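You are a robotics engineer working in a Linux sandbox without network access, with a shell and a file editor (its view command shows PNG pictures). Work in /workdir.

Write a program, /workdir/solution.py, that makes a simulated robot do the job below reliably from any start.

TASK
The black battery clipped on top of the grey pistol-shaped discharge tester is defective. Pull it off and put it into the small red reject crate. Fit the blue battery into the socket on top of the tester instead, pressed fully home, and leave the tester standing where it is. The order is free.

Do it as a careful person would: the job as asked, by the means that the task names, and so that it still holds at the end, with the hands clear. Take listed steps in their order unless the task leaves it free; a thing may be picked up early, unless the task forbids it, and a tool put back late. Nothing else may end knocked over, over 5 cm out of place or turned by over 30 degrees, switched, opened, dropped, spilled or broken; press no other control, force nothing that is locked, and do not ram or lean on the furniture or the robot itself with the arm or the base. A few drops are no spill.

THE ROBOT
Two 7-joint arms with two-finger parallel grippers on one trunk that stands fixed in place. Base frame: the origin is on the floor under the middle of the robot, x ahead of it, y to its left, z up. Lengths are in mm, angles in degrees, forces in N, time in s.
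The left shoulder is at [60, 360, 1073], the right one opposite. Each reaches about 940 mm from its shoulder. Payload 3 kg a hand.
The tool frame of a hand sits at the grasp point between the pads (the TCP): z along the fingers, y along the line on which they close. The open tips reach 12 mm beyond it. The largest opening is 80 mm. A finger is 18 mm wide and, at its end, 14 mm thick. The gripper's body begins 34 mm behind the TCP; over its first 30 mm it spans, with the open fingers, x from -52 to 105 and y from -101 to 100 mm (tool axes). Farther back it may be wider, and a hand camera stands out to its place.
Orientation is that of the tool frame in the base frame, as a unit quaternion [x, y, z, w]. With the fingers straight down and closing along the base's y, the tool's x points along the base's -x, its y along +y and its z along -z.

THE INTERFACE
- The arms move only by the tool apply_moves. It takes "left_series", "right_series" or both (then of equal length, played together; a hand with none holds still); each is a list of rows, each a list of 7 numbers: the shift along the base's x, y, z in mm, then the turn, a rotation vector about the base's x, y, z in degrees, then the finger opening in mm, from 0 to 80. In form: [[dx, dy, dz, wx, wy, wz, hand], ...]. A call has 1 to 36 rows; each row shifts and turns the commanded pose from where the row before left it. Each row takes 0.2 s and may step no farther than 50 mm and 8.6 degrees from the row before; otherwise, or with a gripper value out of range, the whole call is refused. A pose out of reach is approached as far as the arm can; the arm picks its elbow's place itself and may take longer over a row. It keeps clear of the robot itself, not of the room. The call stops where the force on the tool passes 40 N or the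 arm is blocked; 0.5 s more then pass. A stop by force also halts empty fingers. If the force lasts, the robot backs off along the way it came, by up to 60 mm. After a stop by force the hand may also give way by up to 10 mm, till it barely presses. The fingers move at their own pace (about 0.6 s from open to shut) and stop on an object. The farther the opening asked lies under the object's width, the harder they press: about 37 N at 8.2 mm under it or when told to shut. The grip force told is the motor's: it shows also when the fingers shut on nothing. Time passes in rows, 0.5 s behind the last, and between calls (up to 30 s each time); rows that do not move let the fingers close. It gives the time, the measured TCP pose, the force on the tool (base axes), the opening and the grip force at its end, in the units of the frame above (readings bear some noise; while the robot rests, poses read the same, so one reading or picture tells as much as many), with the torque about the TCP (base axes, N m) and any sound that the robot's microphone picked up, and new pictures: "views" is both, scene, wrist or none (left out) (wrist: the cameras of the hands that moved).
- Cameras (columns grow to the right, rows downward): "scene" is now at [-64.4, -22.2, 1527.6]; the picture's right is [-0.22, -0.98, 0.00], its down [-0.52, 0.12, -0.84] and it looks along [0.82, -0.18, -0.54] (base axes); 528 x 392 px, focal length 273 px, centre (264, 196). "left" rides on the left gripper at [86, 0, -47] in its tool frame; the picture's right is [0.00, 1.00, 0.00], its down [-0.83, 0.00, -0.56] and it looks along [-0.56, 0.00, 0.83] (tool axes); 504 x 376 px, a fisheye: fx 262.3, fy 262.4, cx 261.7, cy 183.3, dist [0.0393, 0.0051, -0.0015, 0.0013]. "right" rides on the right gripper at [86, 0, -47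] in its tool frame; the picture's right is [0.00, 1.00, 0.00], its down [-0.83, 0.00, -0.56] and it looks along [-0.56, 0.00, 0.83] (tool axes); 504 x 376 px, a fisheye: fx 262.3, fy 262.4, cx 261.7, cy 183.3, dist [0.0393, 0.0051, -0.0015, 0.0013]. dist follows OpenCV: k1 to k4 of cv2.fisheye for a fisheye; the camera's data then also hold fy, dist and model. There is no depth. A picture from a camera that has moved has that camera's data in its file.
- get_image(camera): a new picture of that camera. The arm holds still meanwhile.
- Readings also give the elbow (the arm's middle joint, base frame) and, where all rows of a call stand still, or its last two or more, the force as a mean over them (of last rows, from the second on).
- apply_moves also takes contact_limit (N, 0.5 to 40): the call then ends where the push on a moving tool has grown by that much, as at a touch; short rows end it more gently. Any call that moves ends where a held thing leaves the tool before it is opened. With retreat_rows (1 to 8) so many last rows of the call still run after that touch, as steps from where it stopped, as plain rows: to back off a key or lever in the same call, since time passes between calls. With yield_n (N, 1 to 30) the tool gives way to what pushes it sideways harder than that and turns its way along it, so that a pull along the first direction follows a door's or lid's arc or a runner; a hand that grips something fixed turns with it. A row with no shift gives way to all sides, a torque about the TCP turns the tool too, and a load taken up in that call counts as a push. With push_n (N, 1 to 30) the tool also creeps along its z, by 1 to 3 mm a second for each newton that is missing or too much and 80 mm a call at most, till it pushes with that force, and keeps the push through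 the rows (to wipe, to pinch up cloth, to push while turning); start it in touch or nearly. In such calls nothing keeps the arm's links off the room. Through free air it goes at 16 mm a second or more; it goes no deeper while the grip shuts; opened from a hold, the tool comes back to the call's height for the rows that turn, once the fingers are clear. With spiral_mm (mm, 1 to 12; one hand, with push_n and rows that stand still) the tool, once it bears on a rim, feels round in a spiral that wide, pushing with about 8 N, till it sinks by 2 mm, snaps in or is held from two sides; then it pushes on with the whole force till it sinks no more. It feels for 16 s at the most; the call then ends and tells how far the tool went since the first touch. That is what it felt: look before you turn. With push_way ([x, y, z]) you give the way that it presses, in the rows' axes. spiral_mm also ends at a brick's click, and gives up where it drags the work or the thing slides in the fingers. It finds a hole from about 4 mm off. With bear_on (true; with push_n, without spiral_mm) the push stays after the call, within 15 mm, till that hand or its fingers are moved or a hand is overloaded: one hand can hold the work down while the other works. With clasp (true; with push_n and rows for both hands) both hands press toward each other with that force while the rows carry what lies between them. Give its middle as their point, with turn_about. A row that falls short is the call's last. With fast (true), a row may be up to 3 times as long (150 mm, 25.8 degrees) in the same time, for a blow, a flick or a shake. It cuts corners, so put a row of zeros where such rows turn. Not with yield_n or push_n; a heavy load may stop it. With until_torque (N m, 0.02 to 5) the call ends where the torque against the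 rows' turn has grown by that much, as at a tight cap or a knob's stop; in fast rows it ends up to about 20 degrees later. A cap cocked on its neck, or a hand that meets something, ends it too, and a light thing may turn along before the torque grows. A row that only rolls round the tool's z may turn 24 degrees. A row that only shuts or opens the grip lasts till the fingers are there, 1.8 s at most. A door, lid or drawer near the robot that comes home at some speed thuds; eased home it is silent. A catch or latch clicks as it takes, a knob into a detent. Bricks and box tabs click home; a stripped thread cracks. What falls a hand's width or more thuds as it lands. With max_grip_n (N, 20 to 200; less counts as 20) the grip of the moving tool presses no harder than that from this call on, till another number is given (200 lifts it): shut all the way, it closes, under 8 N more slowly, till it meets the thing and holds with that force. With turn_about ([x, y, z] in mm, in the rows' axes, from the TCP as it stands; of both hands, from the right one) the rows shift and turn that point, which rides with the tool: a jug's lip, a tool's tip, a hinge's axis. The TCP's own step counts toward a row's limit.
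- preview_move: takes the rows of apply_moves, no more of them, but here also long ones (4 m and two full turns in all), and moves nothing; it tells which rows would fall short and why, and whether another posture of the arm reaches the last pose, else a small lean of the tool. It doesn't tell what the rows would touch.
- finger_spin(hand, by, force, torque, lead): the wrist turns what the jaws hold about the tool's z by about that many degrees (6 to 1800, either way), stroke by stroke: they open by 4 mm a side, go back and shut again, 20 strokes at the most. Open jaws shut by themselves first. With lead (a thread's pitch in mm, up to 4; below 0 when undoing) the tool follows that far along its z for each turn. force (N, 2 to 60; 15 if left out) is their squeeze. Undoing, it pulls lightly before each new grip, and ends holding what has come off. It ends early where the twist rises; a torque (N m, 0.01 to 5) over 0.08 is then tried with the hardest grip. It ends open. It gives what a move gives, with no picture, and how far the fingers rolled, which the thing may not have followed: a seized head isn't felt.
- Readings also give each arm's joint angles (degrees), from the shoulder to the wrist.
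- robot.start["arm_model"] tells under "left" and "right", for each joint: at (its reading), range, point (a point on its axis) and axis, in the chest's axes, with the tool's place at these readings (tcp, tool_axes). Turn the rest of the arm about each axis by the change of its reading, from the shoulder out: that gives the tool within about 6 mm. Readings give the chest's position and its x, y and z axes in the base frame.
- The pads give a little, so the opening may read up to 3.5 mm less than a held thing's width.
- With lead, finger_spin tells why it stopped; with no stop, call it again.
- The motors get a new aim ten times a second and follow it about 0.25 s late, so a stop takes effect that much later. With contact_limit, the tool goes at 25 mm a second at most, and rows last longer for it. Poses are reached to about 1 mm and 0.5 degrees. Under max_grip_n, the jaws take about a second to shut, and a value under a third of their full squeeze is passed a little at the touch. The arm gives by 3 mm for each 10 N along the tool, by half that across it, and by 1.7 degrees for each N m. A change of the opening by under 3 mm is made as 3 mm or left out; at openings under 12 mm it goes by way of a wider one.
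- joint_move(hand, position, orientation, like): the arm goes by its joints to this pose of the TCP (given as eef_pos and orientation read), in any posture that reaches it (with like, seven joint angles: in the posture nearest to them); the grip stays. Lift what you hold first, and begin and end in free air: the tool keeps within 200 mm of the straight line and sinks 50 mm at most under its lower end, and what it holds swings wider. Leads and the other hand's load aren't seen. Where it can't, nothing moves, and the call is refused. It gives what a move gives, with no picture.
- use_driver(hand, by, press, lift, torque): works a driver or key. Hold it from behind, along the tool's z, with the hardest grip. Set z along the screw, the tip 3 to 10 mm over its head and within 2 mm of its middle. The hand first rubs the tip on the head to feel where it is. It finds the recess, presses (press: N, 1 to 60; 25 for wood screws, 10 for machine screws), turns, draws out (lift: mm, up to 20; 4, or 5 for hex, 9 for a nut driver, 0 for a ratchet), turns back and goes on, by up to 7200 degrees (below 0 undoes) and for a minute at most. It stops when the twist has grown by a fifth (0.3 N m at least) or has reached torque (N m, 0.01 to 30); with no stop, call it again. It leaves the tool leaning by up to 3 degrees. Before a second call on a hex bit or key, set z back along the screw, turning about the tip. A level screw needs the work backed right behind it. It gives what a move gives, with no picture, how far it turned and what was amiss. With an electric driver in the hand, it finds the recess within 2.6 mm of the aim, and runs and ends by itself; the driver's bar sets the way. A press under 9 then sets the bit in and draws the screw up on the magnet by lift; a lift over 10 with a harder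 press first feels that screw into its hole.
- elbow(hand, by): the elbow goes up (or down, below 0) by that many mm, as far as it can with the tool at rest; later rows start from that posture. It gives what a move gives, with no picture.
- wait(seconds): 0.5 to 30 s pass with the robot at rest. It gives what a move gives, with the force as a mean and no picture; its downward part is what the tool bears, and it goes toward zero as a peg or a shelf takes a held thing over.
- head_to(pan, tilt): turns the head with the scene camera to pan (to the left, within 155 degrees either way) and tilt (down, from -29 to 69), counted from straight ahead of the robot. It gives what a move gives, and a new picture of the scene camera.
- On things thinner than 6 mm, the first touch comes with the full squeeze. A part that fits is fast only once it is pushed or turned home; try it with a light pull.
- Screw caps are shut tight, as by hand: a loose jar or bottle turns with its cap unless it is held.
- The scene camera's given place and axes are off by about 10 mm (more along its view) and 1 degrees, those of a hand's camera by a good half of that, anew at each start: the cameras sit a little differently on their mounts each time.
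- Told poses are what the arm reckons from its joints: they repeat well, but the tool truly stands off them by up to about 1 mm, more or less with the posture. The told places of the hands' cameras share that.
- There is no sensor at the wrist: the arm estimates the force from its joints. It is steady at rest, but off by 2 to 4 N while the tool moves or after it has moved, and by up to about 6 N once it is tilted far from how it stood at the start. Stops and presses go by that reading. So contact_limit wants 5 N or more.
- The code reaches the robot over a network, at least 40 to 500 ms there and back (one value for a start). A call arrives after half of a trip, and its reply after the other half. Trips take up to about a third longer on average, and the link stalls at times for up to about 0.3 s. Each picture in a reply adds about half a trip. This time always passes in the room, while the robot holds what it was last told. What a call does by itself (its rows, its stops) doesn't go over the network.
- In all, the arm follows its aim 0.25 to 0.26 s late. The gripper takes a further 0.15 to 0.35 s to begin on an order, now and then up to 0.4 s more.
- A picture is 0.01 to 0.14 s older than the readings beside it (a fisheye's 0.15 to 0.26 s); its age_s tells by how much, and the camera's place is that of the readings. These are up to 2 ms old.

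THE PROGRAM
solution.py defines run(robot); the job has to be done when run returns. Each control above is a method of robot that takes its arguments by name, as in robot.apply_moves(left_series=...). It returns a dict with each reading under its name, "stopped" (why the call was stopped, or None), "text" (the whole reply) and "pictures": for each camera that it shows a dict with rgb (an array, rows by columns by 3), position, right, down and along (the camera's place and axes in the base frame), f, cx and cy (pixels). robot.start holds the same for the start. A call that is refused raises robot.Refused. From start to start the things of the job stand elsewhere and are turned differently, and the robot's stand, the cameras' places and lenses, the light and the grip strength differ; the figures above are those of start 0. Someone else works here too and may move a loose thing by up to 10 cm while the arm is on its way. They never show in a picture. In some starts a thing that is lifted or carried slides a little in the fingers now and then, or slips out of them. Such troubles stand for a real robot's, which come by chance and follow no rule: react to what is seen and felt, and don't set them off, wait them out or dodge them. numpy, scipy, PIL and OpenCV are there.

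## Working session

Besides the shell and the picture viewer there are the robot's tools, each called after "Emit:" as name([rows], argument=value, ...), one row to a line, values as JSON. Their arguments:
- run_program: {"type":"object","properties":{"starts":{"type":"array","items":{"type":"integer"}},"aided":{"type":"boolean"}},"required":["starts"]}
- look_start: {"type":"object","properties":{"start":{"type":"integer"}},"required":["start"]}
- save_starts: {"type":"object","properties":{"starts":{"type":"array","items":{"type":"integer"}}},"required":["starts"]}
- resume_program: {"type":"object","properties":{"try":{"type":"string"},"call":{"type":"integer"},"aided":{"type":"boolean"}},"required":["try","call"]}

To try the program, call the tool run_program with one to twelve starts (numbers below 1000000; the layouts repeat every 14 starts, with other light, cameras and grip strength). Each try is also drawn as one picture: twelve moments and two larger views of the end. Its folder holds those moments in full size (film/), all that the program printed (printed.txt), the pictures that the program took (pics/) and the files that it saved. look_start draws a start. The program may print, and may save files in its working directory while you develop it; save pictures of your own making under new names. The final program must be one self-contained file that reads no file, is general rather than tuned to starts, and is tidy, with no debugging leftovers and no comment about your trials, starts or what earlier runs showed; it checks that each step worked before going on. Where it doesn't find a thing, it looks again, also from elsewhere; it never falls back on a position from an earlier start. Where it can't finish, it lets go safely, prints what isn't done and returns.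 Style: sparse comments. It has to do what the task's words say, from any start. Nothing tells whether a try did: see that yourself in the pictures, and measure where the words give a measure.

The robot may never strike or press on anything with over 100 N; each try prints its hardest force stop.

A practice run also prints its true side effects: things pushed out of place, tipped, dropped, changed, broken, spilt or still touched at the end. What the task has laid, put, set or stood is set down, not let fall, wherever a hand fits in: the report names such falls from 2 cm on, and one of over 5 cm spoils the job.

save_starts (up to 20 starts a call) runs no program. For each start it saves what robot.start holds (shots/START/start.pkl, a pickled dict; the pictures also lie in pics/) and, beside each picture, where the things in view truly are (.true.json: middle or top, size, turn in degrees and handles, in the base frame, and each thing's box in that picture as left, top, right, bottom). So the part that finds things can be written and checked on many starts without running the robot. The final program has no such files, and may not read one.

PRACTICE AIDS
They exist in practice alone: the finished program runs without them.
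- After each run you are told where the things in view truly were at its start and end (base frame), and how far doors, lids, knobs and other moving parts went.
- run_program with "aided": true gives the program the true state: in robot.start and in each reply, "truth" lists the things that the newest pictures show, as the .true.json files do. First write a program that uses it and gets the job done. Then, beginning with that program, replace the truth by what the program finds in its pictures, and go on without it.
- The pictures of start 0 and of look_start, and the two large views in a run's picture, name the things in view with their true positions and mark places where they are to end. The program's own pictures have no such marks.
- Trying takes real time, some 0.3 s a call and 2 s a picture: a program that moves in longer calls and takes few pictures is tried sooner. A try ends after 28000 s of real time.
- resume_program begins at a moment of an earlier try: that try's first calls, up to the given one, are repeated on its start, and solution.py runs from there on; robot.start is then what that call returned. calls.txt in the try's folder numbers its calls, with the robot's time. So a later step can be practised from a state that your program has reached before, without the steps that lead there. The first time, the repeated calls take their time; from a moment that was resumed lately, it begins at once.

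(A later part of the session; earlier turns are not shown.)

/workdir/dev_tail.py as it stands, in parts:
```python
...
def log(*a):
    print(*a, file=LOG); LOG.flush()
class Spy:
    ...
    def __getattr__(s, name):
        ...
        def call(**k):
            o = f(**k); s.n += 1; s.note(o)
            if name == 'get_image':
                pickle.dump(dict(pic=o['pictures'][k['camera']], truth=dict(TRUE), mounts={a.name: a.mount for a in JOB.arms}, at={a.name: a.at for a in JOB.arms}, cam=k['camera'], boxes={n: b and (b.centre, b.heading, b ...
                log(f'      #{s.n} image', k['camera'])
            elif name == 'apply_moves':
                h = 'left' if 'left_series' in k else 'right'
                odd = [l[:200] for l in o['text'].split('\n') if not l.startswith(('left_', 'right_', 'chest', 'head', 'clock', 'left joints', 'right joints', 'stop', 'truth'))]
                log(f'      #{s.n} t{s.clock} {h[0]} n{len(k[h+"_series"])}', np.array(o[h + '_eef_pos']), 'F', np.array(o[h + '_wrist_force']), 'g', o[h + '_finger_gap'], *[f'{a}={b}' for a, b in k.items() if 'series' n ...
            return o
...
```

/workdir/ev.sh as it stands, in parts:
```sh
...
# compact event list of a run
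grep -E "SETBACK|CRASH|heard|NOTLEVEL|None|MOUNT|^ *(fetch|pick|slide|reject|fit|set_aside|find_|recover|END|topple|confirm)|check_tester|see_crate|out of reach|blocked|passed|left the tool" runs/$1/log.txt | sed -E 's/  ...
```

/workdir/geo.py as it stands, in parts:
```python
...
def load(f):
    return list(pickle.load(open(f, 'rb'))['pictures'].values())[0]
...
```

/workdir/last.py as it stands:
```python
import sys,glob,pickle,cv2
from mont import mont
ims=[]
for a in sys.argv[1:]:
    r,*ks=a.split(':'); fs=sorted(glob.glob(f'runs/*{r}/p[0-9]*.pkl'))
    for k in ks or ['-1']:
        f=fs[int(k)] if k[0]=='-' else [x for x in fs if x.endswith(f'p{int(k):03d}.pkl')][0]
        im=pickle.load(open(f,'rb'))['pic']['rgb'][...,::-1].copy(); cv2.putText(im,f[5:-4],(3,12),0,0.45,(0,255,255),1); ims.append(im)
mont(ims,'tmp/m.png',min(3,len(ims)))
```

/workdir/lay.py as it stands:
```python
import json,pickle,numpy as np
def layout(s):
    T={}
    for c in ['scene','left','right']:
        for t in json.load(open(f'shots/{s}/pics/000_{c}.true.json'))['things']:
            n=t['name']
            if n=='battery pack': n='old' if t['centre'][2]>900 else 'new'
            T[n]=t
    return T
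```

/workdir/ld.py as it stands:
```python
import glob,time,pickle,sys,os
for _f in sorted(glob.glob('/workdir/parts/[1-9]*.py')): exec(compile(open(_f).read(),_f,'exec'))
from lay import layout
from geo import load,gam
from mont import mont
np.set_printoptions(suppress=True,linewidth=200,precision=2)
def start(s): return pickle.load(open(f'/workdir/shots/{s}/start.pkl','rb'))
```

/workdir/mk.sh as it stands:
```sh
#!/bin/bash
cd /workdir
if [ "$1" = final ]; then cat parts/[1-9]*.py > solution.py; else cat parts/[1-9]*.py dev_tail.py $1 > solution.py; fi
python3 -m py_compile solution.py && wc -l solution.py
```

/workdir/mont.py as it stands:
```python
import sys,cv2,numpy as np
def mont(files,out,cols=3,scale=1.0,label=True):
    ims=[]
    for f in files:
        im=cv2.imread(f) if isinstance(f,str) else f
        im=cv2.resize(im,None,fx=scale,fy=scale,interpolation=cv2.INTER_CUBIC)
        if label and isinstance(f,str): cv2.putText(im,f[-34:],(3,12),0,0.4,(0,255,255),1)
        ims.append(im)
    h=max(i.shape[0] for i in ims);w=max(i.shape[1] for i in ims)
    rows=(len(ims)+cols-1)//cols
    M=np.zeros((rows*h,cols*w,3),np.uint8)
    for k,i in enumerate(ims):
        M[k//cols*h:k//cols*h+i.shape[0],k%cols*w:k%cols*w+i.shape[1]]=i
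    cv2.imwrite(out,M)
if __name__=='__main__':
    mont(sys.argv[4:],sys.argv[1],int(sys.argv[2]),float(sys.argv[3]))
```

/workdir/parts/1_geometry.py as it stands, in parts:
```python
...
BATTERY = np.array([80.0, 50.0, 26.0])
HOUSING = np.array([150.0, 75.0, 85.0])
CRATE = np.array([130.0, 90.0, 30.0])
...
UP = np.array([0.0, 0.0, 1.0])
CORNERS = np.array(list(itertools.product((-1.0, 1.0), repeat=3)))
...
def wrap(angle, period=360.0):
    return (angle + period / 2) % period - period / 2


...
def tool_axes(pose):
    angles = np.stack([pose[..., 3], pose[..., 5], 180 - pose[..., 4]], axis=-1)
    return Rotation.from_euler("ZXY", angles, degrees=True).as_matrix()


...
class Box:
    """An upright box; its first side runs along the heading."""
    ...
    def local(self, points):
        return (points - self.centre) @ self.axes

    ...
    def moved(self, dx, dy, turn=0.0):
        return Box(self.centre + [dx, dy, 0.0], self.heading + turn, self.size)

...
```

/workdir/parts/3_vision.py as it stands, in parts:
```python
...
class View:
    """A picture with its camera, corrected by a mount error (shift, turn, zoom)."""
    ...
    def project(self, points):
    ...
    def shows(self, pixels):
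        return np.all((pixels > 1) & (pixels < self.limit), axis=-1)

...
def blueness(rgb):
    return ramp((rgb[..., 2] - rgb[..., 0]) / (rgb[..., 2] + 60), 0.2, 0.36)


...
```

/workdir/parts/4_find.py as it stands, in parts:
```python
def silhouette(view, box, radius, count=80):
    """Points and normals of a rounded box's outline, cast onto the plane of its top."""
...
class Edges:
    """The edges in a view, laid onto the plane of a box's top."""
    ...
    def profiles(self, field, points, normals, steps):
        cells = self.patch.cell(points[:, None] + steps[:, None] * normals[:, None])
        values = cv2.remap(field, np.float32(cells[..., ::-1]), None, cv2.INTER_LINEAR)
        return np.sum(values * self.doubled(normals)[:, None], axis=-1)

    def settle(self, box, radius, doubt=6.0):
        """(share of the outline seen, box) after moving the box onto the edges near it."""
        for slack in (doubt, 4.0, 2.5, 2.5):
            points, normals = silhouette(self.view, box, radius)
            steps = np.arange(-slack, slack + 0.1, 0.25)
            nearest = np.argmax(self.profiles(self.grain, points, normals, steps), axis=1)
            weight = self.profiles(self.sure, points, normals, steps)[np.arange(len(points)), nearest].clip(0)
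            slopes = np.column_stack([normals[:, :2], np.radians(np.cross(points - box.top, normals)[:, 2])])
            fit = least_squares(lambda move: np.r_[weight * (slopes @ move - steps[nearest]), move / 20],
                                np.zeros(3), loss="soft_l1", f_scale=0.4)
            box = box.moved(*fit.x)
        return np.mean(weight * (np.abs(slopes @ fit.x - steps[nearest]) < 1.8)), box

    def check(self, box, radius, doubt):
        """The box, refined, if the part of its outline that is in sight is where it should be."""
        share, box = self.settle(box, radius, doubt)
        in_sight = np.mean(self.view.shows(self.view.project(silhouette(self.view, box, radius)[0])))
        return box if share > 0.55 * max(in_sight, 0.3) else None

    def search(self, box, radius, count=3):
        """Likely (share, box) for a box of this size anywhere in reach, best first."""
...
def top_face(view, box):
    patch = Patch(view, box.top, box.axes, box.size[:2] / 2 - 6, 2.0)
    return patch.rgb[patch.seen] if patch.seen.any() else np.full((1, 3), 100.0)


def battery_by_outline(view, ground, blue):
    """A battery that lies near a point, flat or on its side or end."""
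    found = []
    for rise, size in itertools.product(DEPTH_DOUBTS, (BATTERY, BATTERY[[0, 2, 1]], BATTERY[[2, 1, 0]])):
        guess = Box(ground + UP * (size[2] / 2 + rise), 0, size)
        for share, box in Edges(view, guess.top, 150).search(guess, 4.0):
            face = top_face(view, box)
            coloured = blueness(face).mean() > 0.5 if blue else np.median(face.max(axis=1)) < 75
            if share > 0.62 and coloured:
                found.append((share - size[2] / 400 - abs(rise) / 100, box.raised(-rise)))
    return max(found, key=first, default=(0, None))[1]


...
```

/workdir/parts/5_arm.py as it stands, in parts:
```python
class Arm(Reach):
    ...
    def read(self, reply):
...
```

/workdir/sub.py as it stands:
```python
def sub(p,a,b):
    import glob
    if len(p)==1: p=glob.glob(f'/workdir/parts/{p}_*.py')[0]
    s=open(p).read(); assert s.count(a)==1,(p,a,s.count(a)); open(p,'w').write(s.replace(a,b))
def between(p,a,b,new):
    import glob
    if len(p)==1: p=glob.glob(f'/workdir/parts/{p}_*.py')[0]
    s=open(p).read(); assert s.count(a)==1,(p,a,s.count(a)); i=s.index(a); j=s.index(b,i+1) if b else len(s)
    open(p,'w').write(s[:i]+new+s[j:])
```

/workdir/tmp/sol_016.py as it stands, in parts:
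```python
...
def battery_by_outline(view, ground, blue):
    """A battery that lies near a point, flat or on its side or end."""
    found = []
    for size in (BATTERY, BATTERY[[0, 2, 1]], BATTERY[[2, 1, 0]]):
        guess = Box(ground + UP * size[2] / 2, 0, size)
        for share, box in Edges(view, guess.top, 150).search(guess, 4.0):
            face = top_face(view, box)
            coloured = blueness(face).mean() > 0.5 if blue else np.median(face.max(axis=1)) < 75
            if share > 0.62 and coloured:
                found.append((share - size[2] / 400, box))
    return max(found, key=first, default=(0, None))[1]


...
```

Emit:
run_program(starts=[100,104,109,111,99,108], aided=true)

```text
start 100: the program ran to its end; ended at 411 s after 245 calls; force stops 0; side effects: none; picture: runs/019_start100/film.png
truly, at the start (base frame, mm): contact discharge gun middle [938.0, -263.0, 925.0], turned 64.0 degrees; battery pack middle [896.0, -243.0, 1063.0], turned 64.0 degrees; reject dish middle [591.0, 234.0, 815.0], turned 142.0 degrees; battery pack middle [827.0, -85.0, 813.0], turned 46.0 degrees
truly, at the end (base frame, mm): contact discharge gun middle [937.0, -263.0, 925.0], turned 64.0 degrees; battery pack middle [601.0, 225.0, 817.0], turned 52.0 degrees; reject dish middle [591.0, 233.0, 815.0], turned 141.0 degrees; battery pack middle [896.0, -243.0, 1063.0], turned 64.0 degrees
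truly, parts that move: discharge gun voltage dial turns from 0 (shut) to 180 (open) degrees: 0 at the start, 0 to 0 on the way, 0 at the end; discharge gun power switch turns from 0 (shut) to 48 (open) degrees: -0 at the start, -0 to -0 on the way, -0 at the end; contact discharge gun trigger slides from 0 (shut) to 6 (open) mm: -0 at the start, -0 to -0 on the way, -0 at the end
Setback: the blue battery slipped out of the fingers.
Setback: the place for the blue battery is not where it was.
Setback: the place for the blue battery is not where it was.
Setback: the blue battery slipped out of the fingers.
END True True

start 104: the program ran to its end; ended at 225 s after 135 calls; force stops 0; side effects: none; picture: runs/019_start104/film.png
truly, at the start (base frame, mm): contact discharge gun middle [787.0, -157.0, 925.0], turned -109.0 degrees; battery pack middle [831.0, -172.0, 1063.0], turned -109.0 degrees; reject dish middle [699.0, 200.0, 815.0], turned -52.0 degrees; battery pack middle [649.0, 58.0, 813.0], turned -145.0 degrees
truly, at the end (base frame, mm): contact discharge gun middle [787.0, -155.0, 925.0], turned -109.0 degrees; battery pack middle [696.0, 205.0, 817.0], turned -143.0 degrees; reject dish middle [699.0, 200.0, 815.0], turned -52.0 degrees; battery pack middle [831.0, -170.0, 1063.0], turned -109.0 degrees
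truly, parts that move: contact discharge gun trigger slides from 0 (shut) to 6 (open) mm: -0 at the start, -0 to -0 on the way, -0 at the end; discharge gun voltage dial turns from 0 (shut) to 180 (open) degrees: 0 at the start, 0 to 0 on the way, 0 at the end; discharge gun power switch turns from 0 (shut) to 48 (open) degrees: -0 at the start, -0 to -0 on the way, -0 at the end
END True True

start 109: the program ran to its end; ended at 165 s after 99 calls; force stops 0; side effects: none; picture: runs/019_start109/film.png
truly, at the start (base frame, mm): contact discharge gun middle [924.0, -33.0, 925.0], turned 128.0 degrees; battery pack middle [887.0, -61.0, 1063.0], turned 128.0 degrees; reject dish middle [662.0, 206.0, 815.0], turned -161.0 degrees; battery pack middle [616.0, -64.0, 813.0], turned -86.0 degrees
truly, at the end (base frame, mm): contact discharge gun middle [918.0, -27.0, 925.0], turned 127.0 degrees; battery pack middle [663.0, 207.0, 817.0], turned 108.0 degrees; reject dish middle [662.0, 206.0, 815.0], turned -161.0 degrees; battery pack middle [881.0, -55.0, 1063.0], turned -53.0 degrees
truly, parts that move: discharge gun voltage dial turns from 0 (shut) to 180 (open) degrees: 0 at the start, 0 to 0 on the way, 0 at the end; discharge gun power switch turns from 0 (shut) to 48 (open) degrees: -0 at the start, -0 to -0 on the way, -0 at the end; contact discharge gun trigger slides from 0 (shut) to 6 (open) mm: -0 at the start, -0 to -0 on the way, -0 at the end
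END True True

start 111: the program ran to its end; ended at 270 s after 155 calls; force stops 0; side effects: none; picture: runs/019_start111/film.png
truly, at the start (base frame, mm): contact discharge gun middle [662.0, -111.0, 925.0], turned -141.0 degrees; battery pack middle [691.0, -147.0, 1063.0], turned -141.0 degrees; reject dish middle [677.0, 443.0, 815.0], turned 108.0 degrees; battery pack middle [506.0, 222.0, 813.0], turned -59.0 degrees
truly, at the end (base frame, mm): contact discharge gun middle [662.0, -111.0, 925.0], turned -141.0 degrees; battery pack middle [691.0, -147.0, 1063.0], turned -141.0 degrees; reject dish middle [677.0, 443.0, 815.0], turned 108.0 degrees; battery pack middle [506.0, 222.0, 813.0], turned -59.0 degrees
truly, parts that move: discharge gun voltage dial turns from 0 (shut) to 180 (open) degrees: 0 at the start, 0 to 0 on the way, 0 at the end; contact discharge gun trigger slides from 0 (shut) to 6 (open) mm: -0 at the start, -0 to -0 on the way, -0 at the end
Setback: the red crate is not to be seen.
Setback: the red crate is not to be seen.
Setback: the left hand was held up on its way.
Setback: the left hand was held up on its way.
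Setback: the left hand was held up on its way.
Setback: the left hand was held up on its way.
Setback: the left hand was held up on its way.
Setback: the left hand was held up on its way.
Setback: the left hand was held up on its way.
Setback: the left hand was held up on its way.
Setback: the left hand was held up on its way.
Setback: the left hand was held up on its way.
Setback: the left hand was held up on its way.
Setback: the left hand was held up on its way.
Setback: the left hand was held up on its way.
Setback: the left hand was held up on its way.
Not done: the black battery is not in the reject crate.
Not done: the blue battery is not pressed home on the tester.
END False False

start 99: the program ran to its end; ended at 266 s after 151 calls; force stops 0; side effects: none; picture: runs/019_start99/film.png
truly, at the start (base frame, mm): contact discharge gun middle [634.0, -212.0, 925.0], turned -104.0 degrees; battery pack middle [679.0, -223.0, 1063.0], turned -104.0 degrees; reject dish middle [587.0, 162.0, 815.0], turned 41.0 degrees; battery pack middle [834.0, -121.0, 813.0], turned 142.0 degrees
truly, at the end (base frame, mm): contact discharge gun middle [635.0, -213.0, 925.0], turned -104.0 degrees; battery pack middle [588.0, 163.0, 817.0], turned -48.0 degrees; reject dish middle [587.0, 162.0, 815.0], turned 42.0 degrees; battery pack middle [680.0, -224.0, 1063.0], turned 76.0 degrees
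truly, parts that move: contact discharge gun trigger slides from 0 (shut) to 6 (open) mm: -0 at the start, -0 to -0 on the way, -0 at the end; discharge gun voltage dial turns from 0 (shut) to 180 (open) degrees: 0 at the start, 0 to 0 on the way, 0 at the end; discharge gun power switch turns from 0 (shut) to 48 (open) degrees: -0 at the start, -0 to -0 on the way, -0 at the end
Setback: the fingers missed the blue battery.
END True True

start 108: the program ran to its end; ended at 1210 s after 748 calls; force stops 0; side effects: none; picture: runs/019_start108/film.png
truly, at the start (base frame, mm): contact discharge gun middle [868.0, -101.0, 925.0], turned 37.0 degrees; battery pack middle [840.0, -64.0, 1063.0], turned 37.0 degrees; reject dish middle [601.0, 385.0, 815.0], turned 135.0 degrees; battery pack middle [694.0, 185.0, 813.0], turned 160.0 degrees
truly, at the end (base frame, mm): contact discharge gun middle [868.0, -101.0, 925.0], turned 37.0 degrees; battery pack middle [840.0, -64.0, 1063.0], turned 37.0 degrees; reject dish middle [601.0, 385.0, 815.0], turned 135.0 degrees; battery pack middle [694.0, 185.0, 813.0], turned 160.0 degrees
truly, parts that move: discharge gun power switch turns from 0 (shut) to 48 (open) degrees: -0 at the start, -0 to -0 on the way, -0 at the end; discharge gun voltage dial turns from 0 (shut) to 180 (open) degrees: 0 at the start, 0 to 0 on the way, 0 at the end; contact discharge gun trigger slides from 0 (shut) to 6 (open) mm: -0 at the start, -0 to -0 on the way, -0 at the end
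Setback: the red crate is not to be seen.
Setback: the red crate is not to be seen.
Setback: the red crate is not to be seen.
Setback: the red crate is not to be seen.
Setback: the red crate is not to be seen.
Setback: the red crate is not to be seen.
Setback: the red crate is not to be seen.
Setback: the red crate is not to be seen.
Setback: the red crate is not to be seen.
Setback: the red crate is not to be seen.
Setback: the red crate is not to be seen.
Setback: the red crate is not to be seen.
Setback: the red crate is not to be seen.
Setback: the red crate is not to be seen.
Setback: the red crate is not to be seen.
Setback: the red crate is not to be seen.
Not done: the black battery is not in the reject crate.
Not done: the blue battery is not pressed home on the tester.
END False False
```

```bash
cd /workdir && for s in 100 104 109 99; do echo == $s; grep -E "check_|see_crate|see_tester|SETBACK|snap" runs/019_start$s/log.txt | sed -E 's/ +/ /g; s/Box\([^)]*\)//' | cut -c1-100; done; sed -n 10,24p runs/019_start108/log.txt | cut -c1-150; grep -m2 -B8 "held up" runs/019_start111/log.txt | cut -c1-330; grep -A12 -m1 "^find_crate" runs/019_start111/log.txt | grep -E "glance|path|image"
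```

```text
== 100
 see_tester  ERR [3. 6.4 0. ] 0.7 0.3s
 see_crate True  ERR [ 4.5 -2.4 0. ] 0.5 0.5s
 check_crate True  ERR [12.2 0.2 0. ] -0.4 0.0s
see_crate True  ERR [-0.8 0.8 0. ] 0.6 0.5s
SETBACK the blue battery slipped out of the fingers ['fit']
 check_tester False  ERR [-0.6 -0.1 0. ] 0.4 0.0s
 check_tester False  ERR [-0.6 -0.1 0. ] 0.4 0.0s
 see_tester  ERR [-0.6 -0.1 0. ] 0.4 0.7s
SETBACK the place for the blue battery is not where it was ['fit']
 check_tester False  ERR [-0.6 -0.1 0. ] 0.4 0.0s
 see_tester  ERR [-0.6 -0.1 0. ] 0.4 0.7s
SETBACK the place for the blue battery is not where it was ['fit']
 see_tester  ERR [-0.6 -0.1 0. ] 0.4 0.6s
 see_tester  ERR [-0.6 -0.1 0. ] 0.4 0.7s
 see_tester  ERR [-0.6 -0.1 0. ] 0.4 0.6s
 see_tester  ERR [-0.6 -0.1 0. ] 0.4 0.6s
 see_tester  ERR [-0.6 -0.1 0. ] 0.4 0.6s
 see_tester  ERR [-0.6 -0.1 0. ] 0.4 0.6s
 see_tester  ERR [-0.6 -0.1 0. ] 0.4 0.6s
 see_tester  ERR [-0.6 -0.1 0. ] 0.4 0.7s
 see_tester  ERR [ 0.2 -0.5 0. ] 1.1 0.6s
SETBACK the blue battery slipped out of the fingers ['fit']
 check_tester True  ERR [0.2 0.4 0. ] 0.6 0.0s
 #230 t391.6 r n6 [ 894.5 -240.8 1074.7] F [ 2.1 0.5 28.4] g 49.9 push_n=30 heard: snap
== 104
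 see_tester  ERR [ 2.9 -3.8 0. ] 0.1 0.3s
 see_crate True  ERR [-3.3 -4.5 0. ] -0.1 0.5s
 check_crate True  ERR [-4.2 0.2 0. ] -0.4 0.0s
see_crate True  ERR [0.4 0.5 0. ] -0.3 0.5s
 check_tester True  ERR [-1.4 -0.2 0. ] 0.2 0.0s
 #122 t208.0 r n6 [ 831.6 -171.1 1074.9] F [ 2.1 -2.8 27.3] g 49.8 push_n=30 heard: snap
== 109
 see_tester  ERR [-6. -1.9 0. ] 0.0 0.3s
 see_crate True  ERR [-1.7 -5.1 0. ] 0.7 0.5s
 check_crate True  ERR [ 0.1 -0.1 0. ] -0.3 0.0s
see_crate True  ERR [-2.5 -0.2 0. ] -0.5 0.6s
 check_tester True  ERR [-1.4 0.7 0. ] 0.3 0.0s
 #86 t144.7 r n6 [ 872.3 -61.6 1075.1] F [ 6.7 2.6 28.1] g 49.8 push_n=30 heard: snap
== 99
 see_tester  ERR [-1.9 6.6 0. ] 0.0 0.3s
 see_crate True  ERR [-1.9 -6.8 0. ] -0.4 0.5s
 check_crate True  ERR [1.9 0.1 0. ] 0.4 0.0s
see_crate True  ERR [ 0.4 -0.3 0. ] -0.7 0.5s
SETBACK the fingers missed the blue battery ['fetch', 'slide']
 check_tester True  ERR [-0.9 1.2 0. ] -0.8 0.0s
 #138 t253.2 r n6 [ 678.7 -224.2 1074.7] F [-3.7 0.7 27.7] g 49.7 push_n=30 heard: snap
      #5 image right
      free [-0.1 -0.2 -2.6] 0.4
 see_tester Box([ 830.1  -63.8 1007.5] 307.5) ERR [-6.1 -7.8  0. ] 0.5 0.3s
find_crate
 glance [598. 388. 885.]
  park right
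   plan_path ([ 380. -420. 1303.    0.    0.    0.]) 0.0s
      #6 t16.9 r n24 [ 409.8 -391.9 1290.8] F [ 0.9  1.7 -1.5] g 80.0 
      #7 t18.1 r n2 [ 379.7 -420.2 1301.9] F [ 1.3  0.9 -2. ] g 80.0 
  plan_path ([601. 408. 984.  80.   0.   0.]) 0.0s
      #8 t21.4 l n12 [600.6 408.  983.7] F [-0.3 -0.9  0.4] g 80.0 
      #9 t22.4 l n1 [600.5 408.2 983.2] F [ 0.  -0.8  0.1] g 80.0 
      #10 image left
 see_crate False None 0.5s
      #11 t24.5 l n1 [600.5 408.2 983.2] F [-0.1 -0.8  0. ] g 80.0 
      #138 image left
      free [-1.3  1.5  6.4] 1.4
 see_battery blue Box([505.1 218.5 813. ] 211.3) ERR [2.5 2.5 0. ] 0.3 tilt 0 0.3s
fetch black
 calibrate left black [ 698. -151. 1074.  -51.   20.    0.]
  park right
  plan_path ([ 666. -112. 1189. -231.  -18.    0.]) 0.0s
      #139 t242.5 l n24 [ 641.   -54.3 1148.2] F [-1.8  0.6  0.8] g 80.0  left hand out of reach, approached as far as the arm can: row 24 (row 24: joint 1 at its end (1 is at the shoulder); short by 14.0 mm and 6.0 degrees)
SETBACK the left hand was held up on its way ['fetch', 'calibrate']
recover
fetch black
 calibrate left black [ 698. -151. 1074.  -51.   20.    0.]
  park right
  plan_path ([ 666. -112. 1189. -231.  -18.    0.]) 0.0s
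      #140 t243.8 l n5 [ 640.8  -55.3 1147.9] F [-0.9  1.4  1. ] g 80.0  left hand out of reach, approached as far as the arm can: row 1 (row 1: joint 1 at its end (1 is at the shoulder); short by 14.0 mm and 6.0 degrees)
SETBACK the left hand was held up on its way ['fetch', 'calibrate']
 glance [672. 438. 885.]
   plan_path ([ 380. -420. 1303.    0.    0.    0.]) 0.0s
  plan_path ([ 669.  417.  984. -100.    0.    0.]) 0.0s
      #8 image left
      #10 image left
```

```bash
cd /workdir && grep -B1 -E "check_tester|see_tester|check_crate" runs/019_start100/log.txt | grep image | tr '\n' ' '; n=($(grep -B1 -E "check_tester|see_tester|check_crate" runs/019_start100/log.txt | grep image | sed -E 's/ *#([0-9]+).*/\1/')); python3 last.py 019_start108:10 019_start111:8 019_start100:${n[0]}:${n[1]}:${n[2]}:${n[3]}:${n[6]}:${n[14]}:${n[15]}; grep -E "^ *(fetch|pick|fit|SETBACK|let_go|set_aside|find_|see_battery blue)|left the tool" runs/019_start100/log.txt | sed -n 4,24p | cut -c1-160
```

```text
      #47 image right       #99 image right       #102 image right       #105 image right       #108 image right       #126 image right       #130 image right       #133 image right       #147 image right       #153 image left       #164 image right       #167 image right       #171 image right       #186 image right       #225 image right  see_battery blue Box([829.2 -87.7 813. ] 316.5) ERR [ 3.5 -0.5  0. ] 0.5 tilt 0 0.3s
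fetch black
 pick right black [ 896. -242. 1075.  -26.   25.    0.] None
 let_go right Box([600.7 226.5 817. ] -38.4)
fetch blue
  see_battery blue Box([826.7 -83.8 813. ] 316.1) ERR [-1.   0.6  0. ] 0.1 tilt 0 0.3s
 pick right blue [827. -84. 825. 136. -30.   0.] None
  see_battery blue Box([826.8 -84.2 813. ] 316.2) ERR [-0.7  0.4  0. ] 0.2 tilt 0 0.3s
fit right
      #78 t140.3 r n7 [ 883.  -231.2 1121.6] F [-0.7  1.7 -1.6] g 0.0 stopped in row 7 (right hand): the held thing left the tool; the comma
SETBACK the blue battery slipped out of the fingers ['fit']
find_battery blue
 see_battery blue Box([ 864.2 -206.4 1063. ] 336.8) ERR [-1.4  1.2  0. ] 0.8 tilt 0 0.3s
fetch blue
  see_battery blue Box([ 864.1 -206.5 1063. ] 336.7) ERR [-1.4  1.   0. ] 0.7 tilt 0 0.3s
 pick right blue [ 864. -206. 1075.  -23.   30.    0.] None
fit right
SETBACK the place for the blue battery is not where it was ['fit']
fit right
SETBACK the place for the blue battery is not where it was ['fit']
set_aside right Box([717.5   0.  813. ] -25.6)Traceback (most recent call last):
  File "/workdir/last.py", line 7, in <module>
    f=fs[int(k)] if k[0]=='-' else [x for x in fs if x.endswith(f'p{int(k):03d}.pkl')][0]
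                    ~^^^
IndexError: string index out of range
```

View /workdir/tmp/m.png

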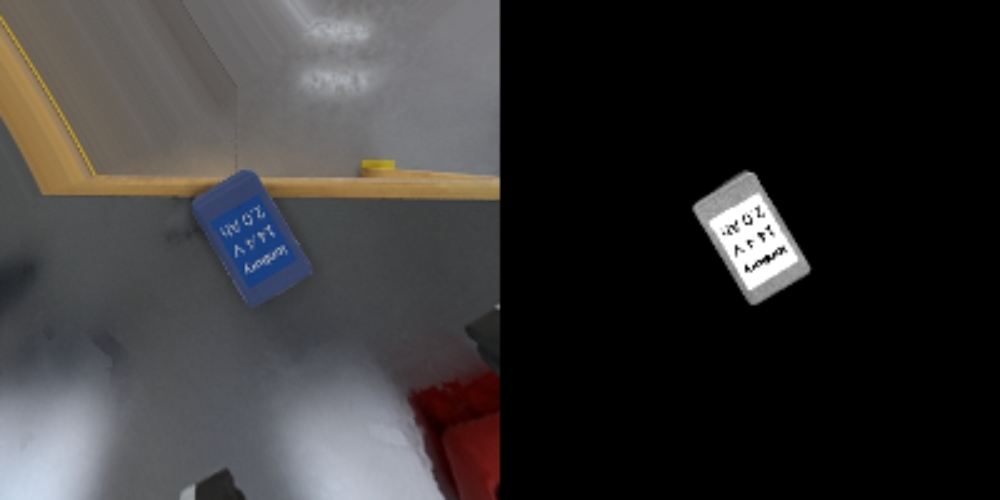

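```bash
cd /workdir && python3 last.py 019_start108:10 019_start111:8 019_start100:47:99:102:105:126:186:225
```

```text
(no output)
```

View /workdir/tmp/m.png

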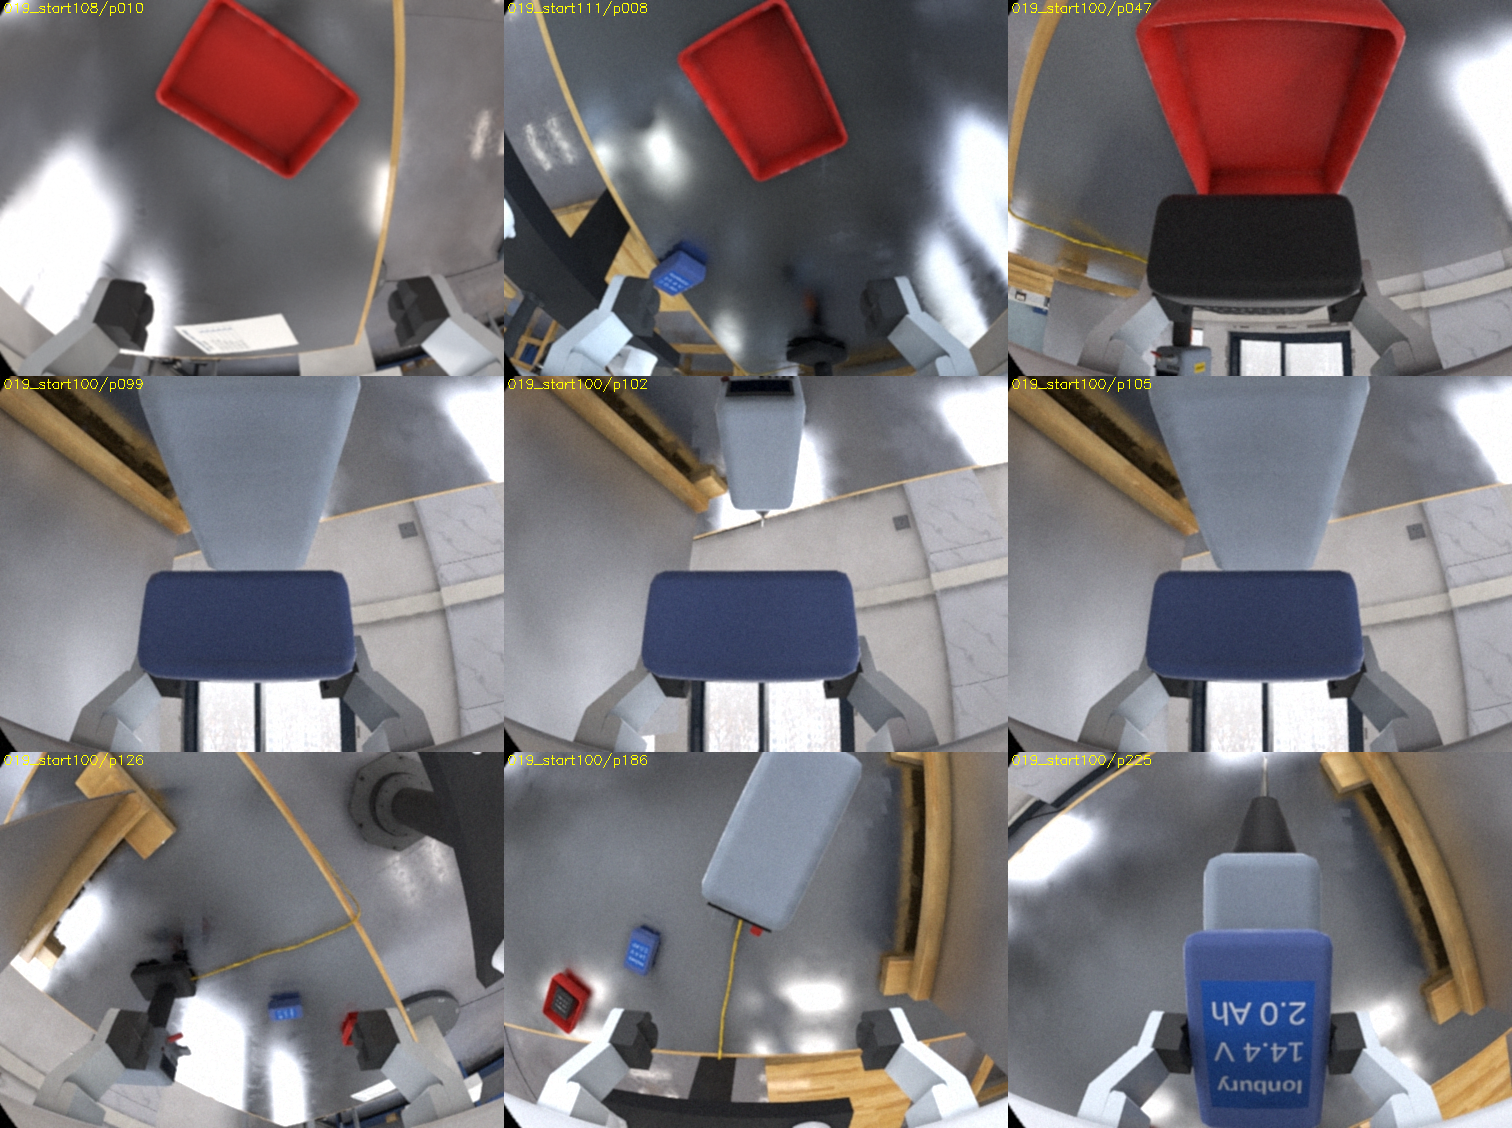

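```bash
cd /workdir && cat > t_ck.py <<'E'
from ld import *
def PV(r,n):
    d=pickle.load(open(f'runs/{r}/p{n:03d}.pkl','rb')); v=View(d['pic'],d['mounts'].get(d['cam'],np.zeros(7)))
    l=d.get('loads',{}).get(d['cam'])
    if l:
        at=d['at'][d['cam']]; v.limit[1]=v.project(at[:3]+(l[0]+CORNERS*l[2]/2@l[1].T)@tool_axes(at).T)[:,1].min()-8
    return v,d
def true_h(d):
    t=d['truth']['contact discharge gun']; a=np.radians(t['yaw'])
    return Box(np.array(t['centre'])+[-46.5*np.sin(a),46.5*np.cos(a),82.5],t['yaw']-90,HOUSING)
def true_c(d):
    t=d['truth']['reject dish']; return Box(t['centre'],t['yaw'],CRATE)
def offs(v,box,rad,feat):
    e=Edges(v,box.top,130,feat); p,nn=silhouette(v,box,rad,40); st=np.arange(-8,8.1,.25)
    k=np.argmax(e.profiles(e.grain,p,nn,st),1); w=e.profiles(e.sure,p,nn,st)[np.arange(len(p)),k]
    vis=v.shows(v.project(p)); loc=box.local(p)
    return ' '.join(f'({l[0]:.0f},{l[1]:.0f}){st[i]:.1f}/{x:.1f}' for l,i,x,s in zip(loc,k,w,vis) if s)
if __name__=='__main__':
  for r,n in (('019_start108',10),('019_start111',8),('019_start100',47)):
    v,d=PV(r,n); s,b=Edges(v,true_c(d).top,130,redness).settle(true_c(d),4.,14); print(r,n,s,'\n',offs(v,b,4.,redness))
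  for n in (99,102):
    v,d=PV('019_start100',n); b=true_h(d); print(n,Edges(v,b.top,130).settle(b,10.)[0],v.limit,'\n',offs(v,b,10.,None))
  print(start(0)['arm_model']['left']['range'],start(0)['arm_model']['right']['range'])
E
python3 t_ck.py; cat > x3.py <<'E'

def run(robot):
    s = robot.start
    def show(o): print(o['left_joint angles'], o['left_elbow'], o['left_eef_pos'], o['stopped'] if 'stopped' in o else '', [l for l in o['text'].split('\n') if not l.startswith(('left_','right_','chest','head','clock'))])
    show(s); print(s['right_joint angles'], s['right_elbow'])
    for by in (60, 60, 60):
        show(robot.elbow(hand='left', by=by))
E
./mk.sh x3.py
```

```text
019_start108 10 0.47654521675099415 
 (-58,-44)0.0/1.0 (-48,-44)0.0/1.0 (-37,-44)0.2/1.0 (-26,-44)0.0/1.0 (-16,-44)0.0/1.0 (-5,-44)0.2/1.0 (6,-44)0.2/1.0 (16,-44)0.2/1.0 (27,-44)-0.5/1.0 (38,-44)0.0/1.0 (48,-44)0.5/1.0 (59,-44)-0.8/0.7 (63,-36)0.0/1.0 (63,-25)0.0/1.0 (63,-14)0.2/1.0 (63,-4)0.0/1.0 (63,7)0.0/1.0 (63,17)0.0/1.0 (63,28)0.0/1.0 (63,39)-0.2/1.0 (57,45)8.0/0.9 (47,46)8.0/1.0 (36,46)8.0/1.0 (25,46)8.0/1.0 (15,46)8.0/1.0 (4,46)8.0/1.0 (-7,46)8.0/1.0 (-17,46)8.0/1.0 (-28,46)8.0/1.0 (-39,46)8.0/1.0 (-49,46)8.0/1.0 (-60,45)7.5/0.1 (-64,37)8.0/0.0 (-64,27)8.0/0.0 (-64,16)8.0/0.0 (-64,5)8.0/0.0 (-64,-5)8.0/0.0 (-64,-16)8.0/0.0 (-64,-27)8.0/0.0 (-64,-37)8.0/0.0
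019_start111 8 0.3678950964947125 
 (-56,-45)4.0/1.0 (-45,-45)4.0/1.0 (-35,-45)3.2/1.0 (-24,-45)3.0/1.0 (-13,-45)3.0/1.0 (-3,-45)3.0/1.0 (8,-45)2.0/1.0 (19,-45)2.0/1.0 (29,-45)2.0/1.0 (40,-45)1.5/1.0 (51,-45)1.0/1.0 (61,-45)1.0/1.0 (65,-36)2.2/0.0 (65,-25)5.5/1.0 (65,-15)5.5/1.0 (65,-4)4.5/1.0 (65,7)4.5/1.0 (65,17)4.5/1.0 (65,28)4.0/1.0 (65,39)3.5/1.0 (57,44)3.5/1.0 (47,44)3.2/1.0 (36,44)2.8/1.0 (25,44)2.5/1.0 (15,44)2.5/1.0 (4,44)2.5/1.0 (-7,44)2.2/1.0 (-17,44)1.5/1.0 (-28,44)1.5/1.0 (-38,44)1.2/1.0 (-49,44)1.0/1.0 (-60,44)-0.2/1.0 (-63,35)2.0/1.0 (-63,24)2.0/1.0 (-63,14)0.8/1.0 (-63,3)1.0/1.0 (-63,-7)1.0/1.0 (-63,-18)0.8/1.0 (-63,-29)0.8/1.0 (-63,-39)0.0/1.0
019_start100 47 0.46644926819664134 
 (-13,-43)-0.2/1.0 (-2,-43)0.0/1.0 (8,-43)0.0/1.0 (19,-43)-0.2/1.0 (30,-43)0.0/1.0 (40,-43)0.0/1.0 (51,-43)-0.2/1.0 (62,-43)-0.8/1.0 (70,-36)0.5/1.0 (70,36)0.0/1.0 (63,43)-0.5/1.0 (52,43)0.0/1.0 (41,43)0.2/1.0 (31,43)-0.2/1.0 (20,43)0.0/1.0 (9,43)0.2/1.0 (-2,43)0.0/1.0 (-12,43)0.0/1.0
99 0.269026927166058 [502.   180.16] 
 (33,34)-1.8/0.8 (22,34)-1.5/0.7 (12,34)-2.0/0.7 (2,34)-2.2/0.6 (-9,34)2.2/0.9 (-19,34)2.2/0.8 (-30,34)-1.2/0.7 (-40,34)-2.0/1.0 (-51,34)-1.5/1.0 (-61,34)-2.0/1.0 (-72,33)-1.8/1.0 (-70,-33)-2.5/1.0 (-59,-33)-2.5/1.0 (-49,-33)-2.5/0.9 (-38,-33)1.5/0.6 (-28,-33)-2.5/0.9 (-18,-33)-2.0/0.9 (-7,-33)-2.5/0.9 (3,-33)-2.2/0.9 (14,-33)-2.8/0.8 (24,-33)-2.5/0.8 (35,-33)-3.0/0.9
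102 0.49778050155226683 [502.   180.37] 
 (63,34)-3.8/0.7 (51,36)-2.2/0.9 (40,36)-1.8/1.0 (28,36)-1.8/1.0 (17,36)-2.0/1.0 (5,36)-1.5/1.0 (-6,36)-1.5/1.0 (-18,36)-1.8/1.0 (-29,36)-2.2/1.0 (-41,36)-1.8/1.0 (-52,36)-4.0/0.5 (-64,36)-0.8/1.0 (-75,35)-1.8/1.0 (-86,31)-7.8/1.0 (-94,-28)-0.5/0.8 (-83,-32)-6.2/0.9 (-72,-35)-0.2/0.8 (-61,-35)-0.2/0.9 (-49,-35)0.0/0.9 (-38,-35)-0.5/0.9 (-26,-35)1.2/0.5 (-15,-35)-1.0/0.8 (-3,-35)7.8/0.9 (8,-35)-1.2/0.5 (20,-35)-1.2/0.9 (32,-35)-1.2/0.8 (43,-35)-1.2/1.0 (55,-35)-2.5/0.9 (65,-32)-3.2/0.8 (68,-21)-2.5/0.9 (68,-10)-2.5/0.9 (68,2)1.5/1.0 (68,13)-2.8/0.9 (68,25)6.0/0.8
[[-164.0, 164.0], [-99.0, 99.0], [-164.0, 164.0], [6.0, 174.0], [-164.0, 164.0], [-33.0, 179.0], [-209.0, 119.0]] [[-164.0, 164.0], [-99.0, 99.0], [-164.0, 164.0], [6.0, 174.0], [-164.0, 164.0], [-33.0, 179.0], [-209.0, 119.0]]
1522 solution.py
```

Emit:
resume_program(try="019_start111", call=139)

```text
start 111: the program ran to its end; ended at 246 s after 3 calls; force stops 0; side effects: none; picture: runs/020_start111/film.png
truly, at the start (base frame, mm): contact discharge gun middle [662.0, -111.0, 925.0], turned -141.0 degrees; battery pack middle [691.0, -147.0, 1063.0], turned -141.0 degrees; reject dish middle [677.0, 443.0, 815.0], turned 108.0 degrees; battery pack middle [506.0, 222.0, 813.0], turned -59.0 degrees
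truly, at the end (base frame, mm): contact discharge gun middle [662.0, -111.0, 925.0], turned -141.0 degrees; battery pack middle [691.0, -147.0, 1063.0], turned -141.0 degrees; reject dish middle [677.0, 443.0, 815.0], turned 108.0 degrees; battery pack middle [506.0, 222.0, 813.0], turned -59.0 degrees; contact discharge gun trigger middle [685.0, -140.0, 936.0], slid to -0.0 (shut 0.0, open 6.0); discharge gun voltage dial middle [734.0, -224.0, 986.0], turned to 0.0 degrees (shut 0.0, open 180.0)
truly, parts that move: contact discharge gun trigger slides from 0 (shut) to 6 (open) mm: -0 at the start, -0 to -0 on the way, -0 at the end; discharge gun voltage dial turns from 0 (shut) to 180 (open) degrees: 0 at the start, 0 to 0 on the way, 0 at the end
[163.4, -55.5, -90.3, 80.2, -67.0, 85.2, -131.4] [332.9, 355.1, 1251.2] [640.9, -54.1, 1148.3] None ['left hand out of reach, approached as far as the arm can: row 24 (row 24: joint 1 at its end (1 is at the shoulder); short by 14.0 mm and 6.0 degrees)', "left joints allow a turn about the tool's z of: [70.0, -250.0]"]
[7.5, -39.3, -11.0, 119.8, -6.9, 98.9, -2.1] [-74.2, -394.3, 1369.1]
[163.5, -54.3, -91.6, 80.2, -65.5, 84.2, -131.8] [330.9, 354.0, 1256.2] [640.9, -54.4, 1148.3] None ['left hand out of reach, approached as far as the arm can: row 1']
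[163.5, -54.3, -91.6, 80.2, -65.5, 84.2, -131.8] [331.0, 354.1, 1255.1] [641.0, -54.3, 1148.3] None ['left hand out of reach, approached as far as the arm can: row 1']
[163.5, -54.3, -91.6, 80.2, -65.5, 84.2, -131.8] [331.0, 354.1, 1255.1] [641.0, -54.3, 1148.3] None ['left hand out of reach, approached as far as the arm can: row 1']
```

```bash
cd /workdir && grep MOUNT runs/018_start1{08,11}/log.txt; cat > e1.py <<'E'
from sub import *
between('4','    def settle(self','    def check(self','''    def settle(self, box, radius, doubt=8.0):
        """(share of the outline seen, box) after moving the box onto the edges near it."""
        swell = 0.0
        for slack in (doubt, 7.0, 4.0, 2.5, 2.5):
            points, normals = silhouette(self.view, box, radius)
            spokes = (points - box.top) * (1 + swell / 100)
            steps = np.arange(-slack, slack + 0.1, 0.25)
            nearest = np.argmax(self.profiles(self.grain, box.top + spokes, normals, steps), axis=1)
            weight = self.profiles(self.sure, box.top + spokes, normals, steps)[np.arange(len(points)), nearest].clip(0)
            slopes = np.column_stack([normals[:, :2], np.radians(np.cross(spokes, normals)[:, 2]),
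                                      np.sum(spokes * normals, axis=1) / 100])
            fit = least_squares(lambda move: np.r_[weight * (slopes @ move - steps[nearest]), move / [20, 20, 20, 8]],
                                np.zeros(4), loss="soft_l1", f_scale=0.4)
            change = np.r_[fit.x[:3], np.clip(swell + fit.x[3], -10, 10) - swell]
            box, swell = box.moved(*change[:3]), swell + change[3]
        return np.mean(weight * (np.abs(slopes @ change - steps[nearest]) < 1.8)) * (1 - abs(swell) / 70), box

''')
between('4','''    for rise, size in itertools.product(DEPTH''','''    return max(found''','''    for size in (BATTERY, BATTERY[[0, 2, 1]], BATTERY[[2, 1, 0]]):
        guess = Box(ground + UP * size[2] / 2, 0, size)
        for share, box in Edges(view, guess.top, 150).search(guess, 4.0):
            face = top_face(view, box)
            coloured = blueness(face).mean() > 0.5 if blue else np.median(face.max(axis=1)) < 75
            if share > 0.62 and coloured:
                found.append((share - size[2] / 400, box))
''')
sub('dev_tail.py',"""'g', o[h + '_finger_gap'],""","""'g', o[h + '_finger_gap'], 'J', np.array(o[h + '_joint angles'][:3]).round().astype(int),""")
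E
python3 e1.py; cat > t_ck2.py <<'E'
from t_ck import *
items=[]
for f in sorted(glob.glob('runs/01[5679]_*/log.txt')):
    L=open(f).read().split('\n'); r=f.split('/')[1]
    for i,l in enumerate(L):
        if 'check_tester' in l and 'image' in L[i-1]: items.append((r,int(L[i-1].split('#')[1].split()[0])))
items+=[('019_start100',102),('019_start100',186)]
for r,n in items:
    v,d=PV(r,n); b=true_h(d); e=Edges(v,b.top,130); o=[]
    vis=np.mean(v.shows(v.project(silhouette(v,b,12.)[0])))
    for rad in (10,13,16):
        s,c=e.settle(b.moved(1.5,-1.5,1),rad,6.); l=b.local(c.centre); o.append(f'{s/vis:.2f} {l[0]:5.1f} {l[1]:5.1f} {c.heading-b.heading:5.1f}')
    print(f'{r:13}',n,f"vis {vis:.2f} tilt {d['at'][d['cam']][4]:4.0f} z {d['at'][d['cam']][2]:.0f}",' | '.join(o))
for r,n in (('019_start108',10),('019_start111',8),('019_start100',47)):
    v,d=PV(r,n); t=true_c(d); s,b=Edges(v,t.top,200,redness).search(Box(t.centre,0,CRATE),4.)[0]; print(r,n,s,t.local(b.centre),wrap(b.heading-t.heading,180))
E
python3 t_ck2.py
```

```text
runs/018_start108/log.txt:   MOUNT [-2.11, -0.66, 20.5, -0.22, 0.35, -0.19, 0.33]
runs/018_start111/log.txt:   MOUNT [3.35, -4.74, 5.34, -0.32, 0.21, -0.04, 0.25]
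runs/018_start111/log.txt:   MOUNT [-1.6, -5.28, -8.57, 0.09, 0.12, 0.12, -0.13]
015_start1    126 vis 1.00 tilt   15 z 1236 0.74   0.6  -0.4   0.8 | 0.77   0.1  -0.4   0.7 | 0.79  -0.7  -0.3   0.7
015_start10   73 vis 0.90 tilt   33 z 1216 0.66   1.4  -0.2   1.0 | 0.70   2.9  -0.1   1.1 | 0.80   2.9   0.1   0.6
015_start6    128 vis 1.00 tilt  -19 z 1226 0.85   3.5   0.6   0.3 | 0.84   2.9   0.8   0.2 | 0.82   2.1   0.8   0.1
015_start7    108 vis 1.00 tilt   15 z 1237 0.74   1.7  -0.1   0.6 | 0.77   1.2  -0.1   0.7 | 0.77   0.2  -0.3   0.6
016_start0    82 vis 0.90 tilt   25 z 1227 0.84   1.4   0.9   0.6 | 0.88   2.9   0.9   0.8 | 0.88   4.2   0.8   0.8
016_start11   70 vis 0.86 tilt   30 z 1220 0.86  -0.6  -0.3  -1.0 | 0.89   0.4  -0.3  -0.9 | 0.84   1.6  -0.4  -0.9
016_start12   76 vis 0.97 tilt   20 z 1233 0.75  -2.6  -0.1   1.0 | 0.77  -3.7   0.5   1.0 | 0.77  -4.7   1.1   1.1
016_start2    83 vis 1.00 tilt  -30 z 1210 0.94  -1.1   0.2   0.6 | 0.95  -0.4   0.1   0.5 | 0.92   0.1  -0.0   0.5
016_start3    83 vis 1.00 tilt   15 z 1236 0.76   0.8   1.1  -0.2 | 0.80   1.5   0.5  -0.2 | 0.75   2.0  -0.2  -0.2
016_start4    87 vis 1.00 tilt    9 z 1238 0.86   1.3  -0.8  -0.4 | 0.89   2.1  -0.8  -0.4 | 0.85   3.1  -0.9  -0.6
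016_start5    79 vis 0.89 tilt   25 z 1227 0.75  -2.6   0.8  -1.7 | 0.81  -3.3   1.0  -1.6 | 0.79  -4.4   1.1  -1.5
016_start8    154 vis 1.00 tilt   20 z 1232 0.76  -0.4  -1.3  -0.1 | 0.78  -1.0  -1.4  -0.2 | 0.78  -2.0  -1.4  -0.1
016_start9    88 vis 1.00 tilt   14 z 1237 0.75   3.3  -0.7  -0.4 | 0.75   4.2  -0.8  -0.2 | 0.75   5.3  -0.6  -0.5
017_start0    154 vis 0.95 tilt   20 z 1232 0.75   5.3   2.4  -0.4 | 0.73   6.1   2.3  -0.2 | 0.72   6.8   2.3  -0.2
017_start13   170 vis 1.00 tilt   -0 z 1241 0.84   0.1   1.2  -1.1 | 0.87   0.7   1.2  -1.1 | 0.83   1.4   1.3  -1.0
019_start100  99 vis 0.56 tilt   30 z 1121 0.74  -3.9   0.5   0.1 | 0.77  -2.6   0.3   0.2 | 0.78  -2.3   0.2   0.1
019_start100  105 vis 0.55 tilt   30 z 1121 0.79  -3.6   0.3   0.0 | 0.81  -2.5   0.3   0.2 | 0.84  -1.9   0.2   0.1
019_start100  225 vis 0.36 tilt  -30 z 1119 0.63   7.8   3.4   0.9 | 0.71   7.0   3.7   0.5 | 0.74   6.7   3.8   0.6
019_start104  117 vis 0.39 tilt  -20 z 1121 0.96  -1.8  -0.1   0.4 | 0.98  -0.6  -0.4   0.2 | 0.95   1.1  -0.1   0.7
019_start109  80 vis 0.89 tilt   30 z 1119 0.81  -1.1  -0.3   0.4 | 0.85   0.1  -0.2   0.5 | 0.82   1.1  -0.0   0.5
019_start99   133 vis 0.39 tilt  -20 z 1121 0.96   1.6   0.8  -0.2 | 0.95   0.2   1.2  -0.8 | 0.92  -1.1   0.8  -0.2
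019_start100  102 vis 0.85 tilt   30 z 1232 0.76  -0.4  -0.6   0.3 | 0.80   0.3  -0.7   0.1 | 0.81   1.8  -0.8   0.3
019_start100  186 vis 0.80 tilt  -18 z 1165 0.79  -1.7   0.7   0.6 | 0.79  -1.3   0.6   0.7 | 0.80  -0.7   0.6   0.6
019_start108 10 0.8040598122442223 [-3.29  5.53  0.  ] -0.6010342986542696
019_start111 8 0.8543694263555386 [0.99 3.75 0.  ] -0.21416230427061578
019_start100 47 0.4159816534374833 [32.34 -0.41  0.  ] -0.36273665993599025
```

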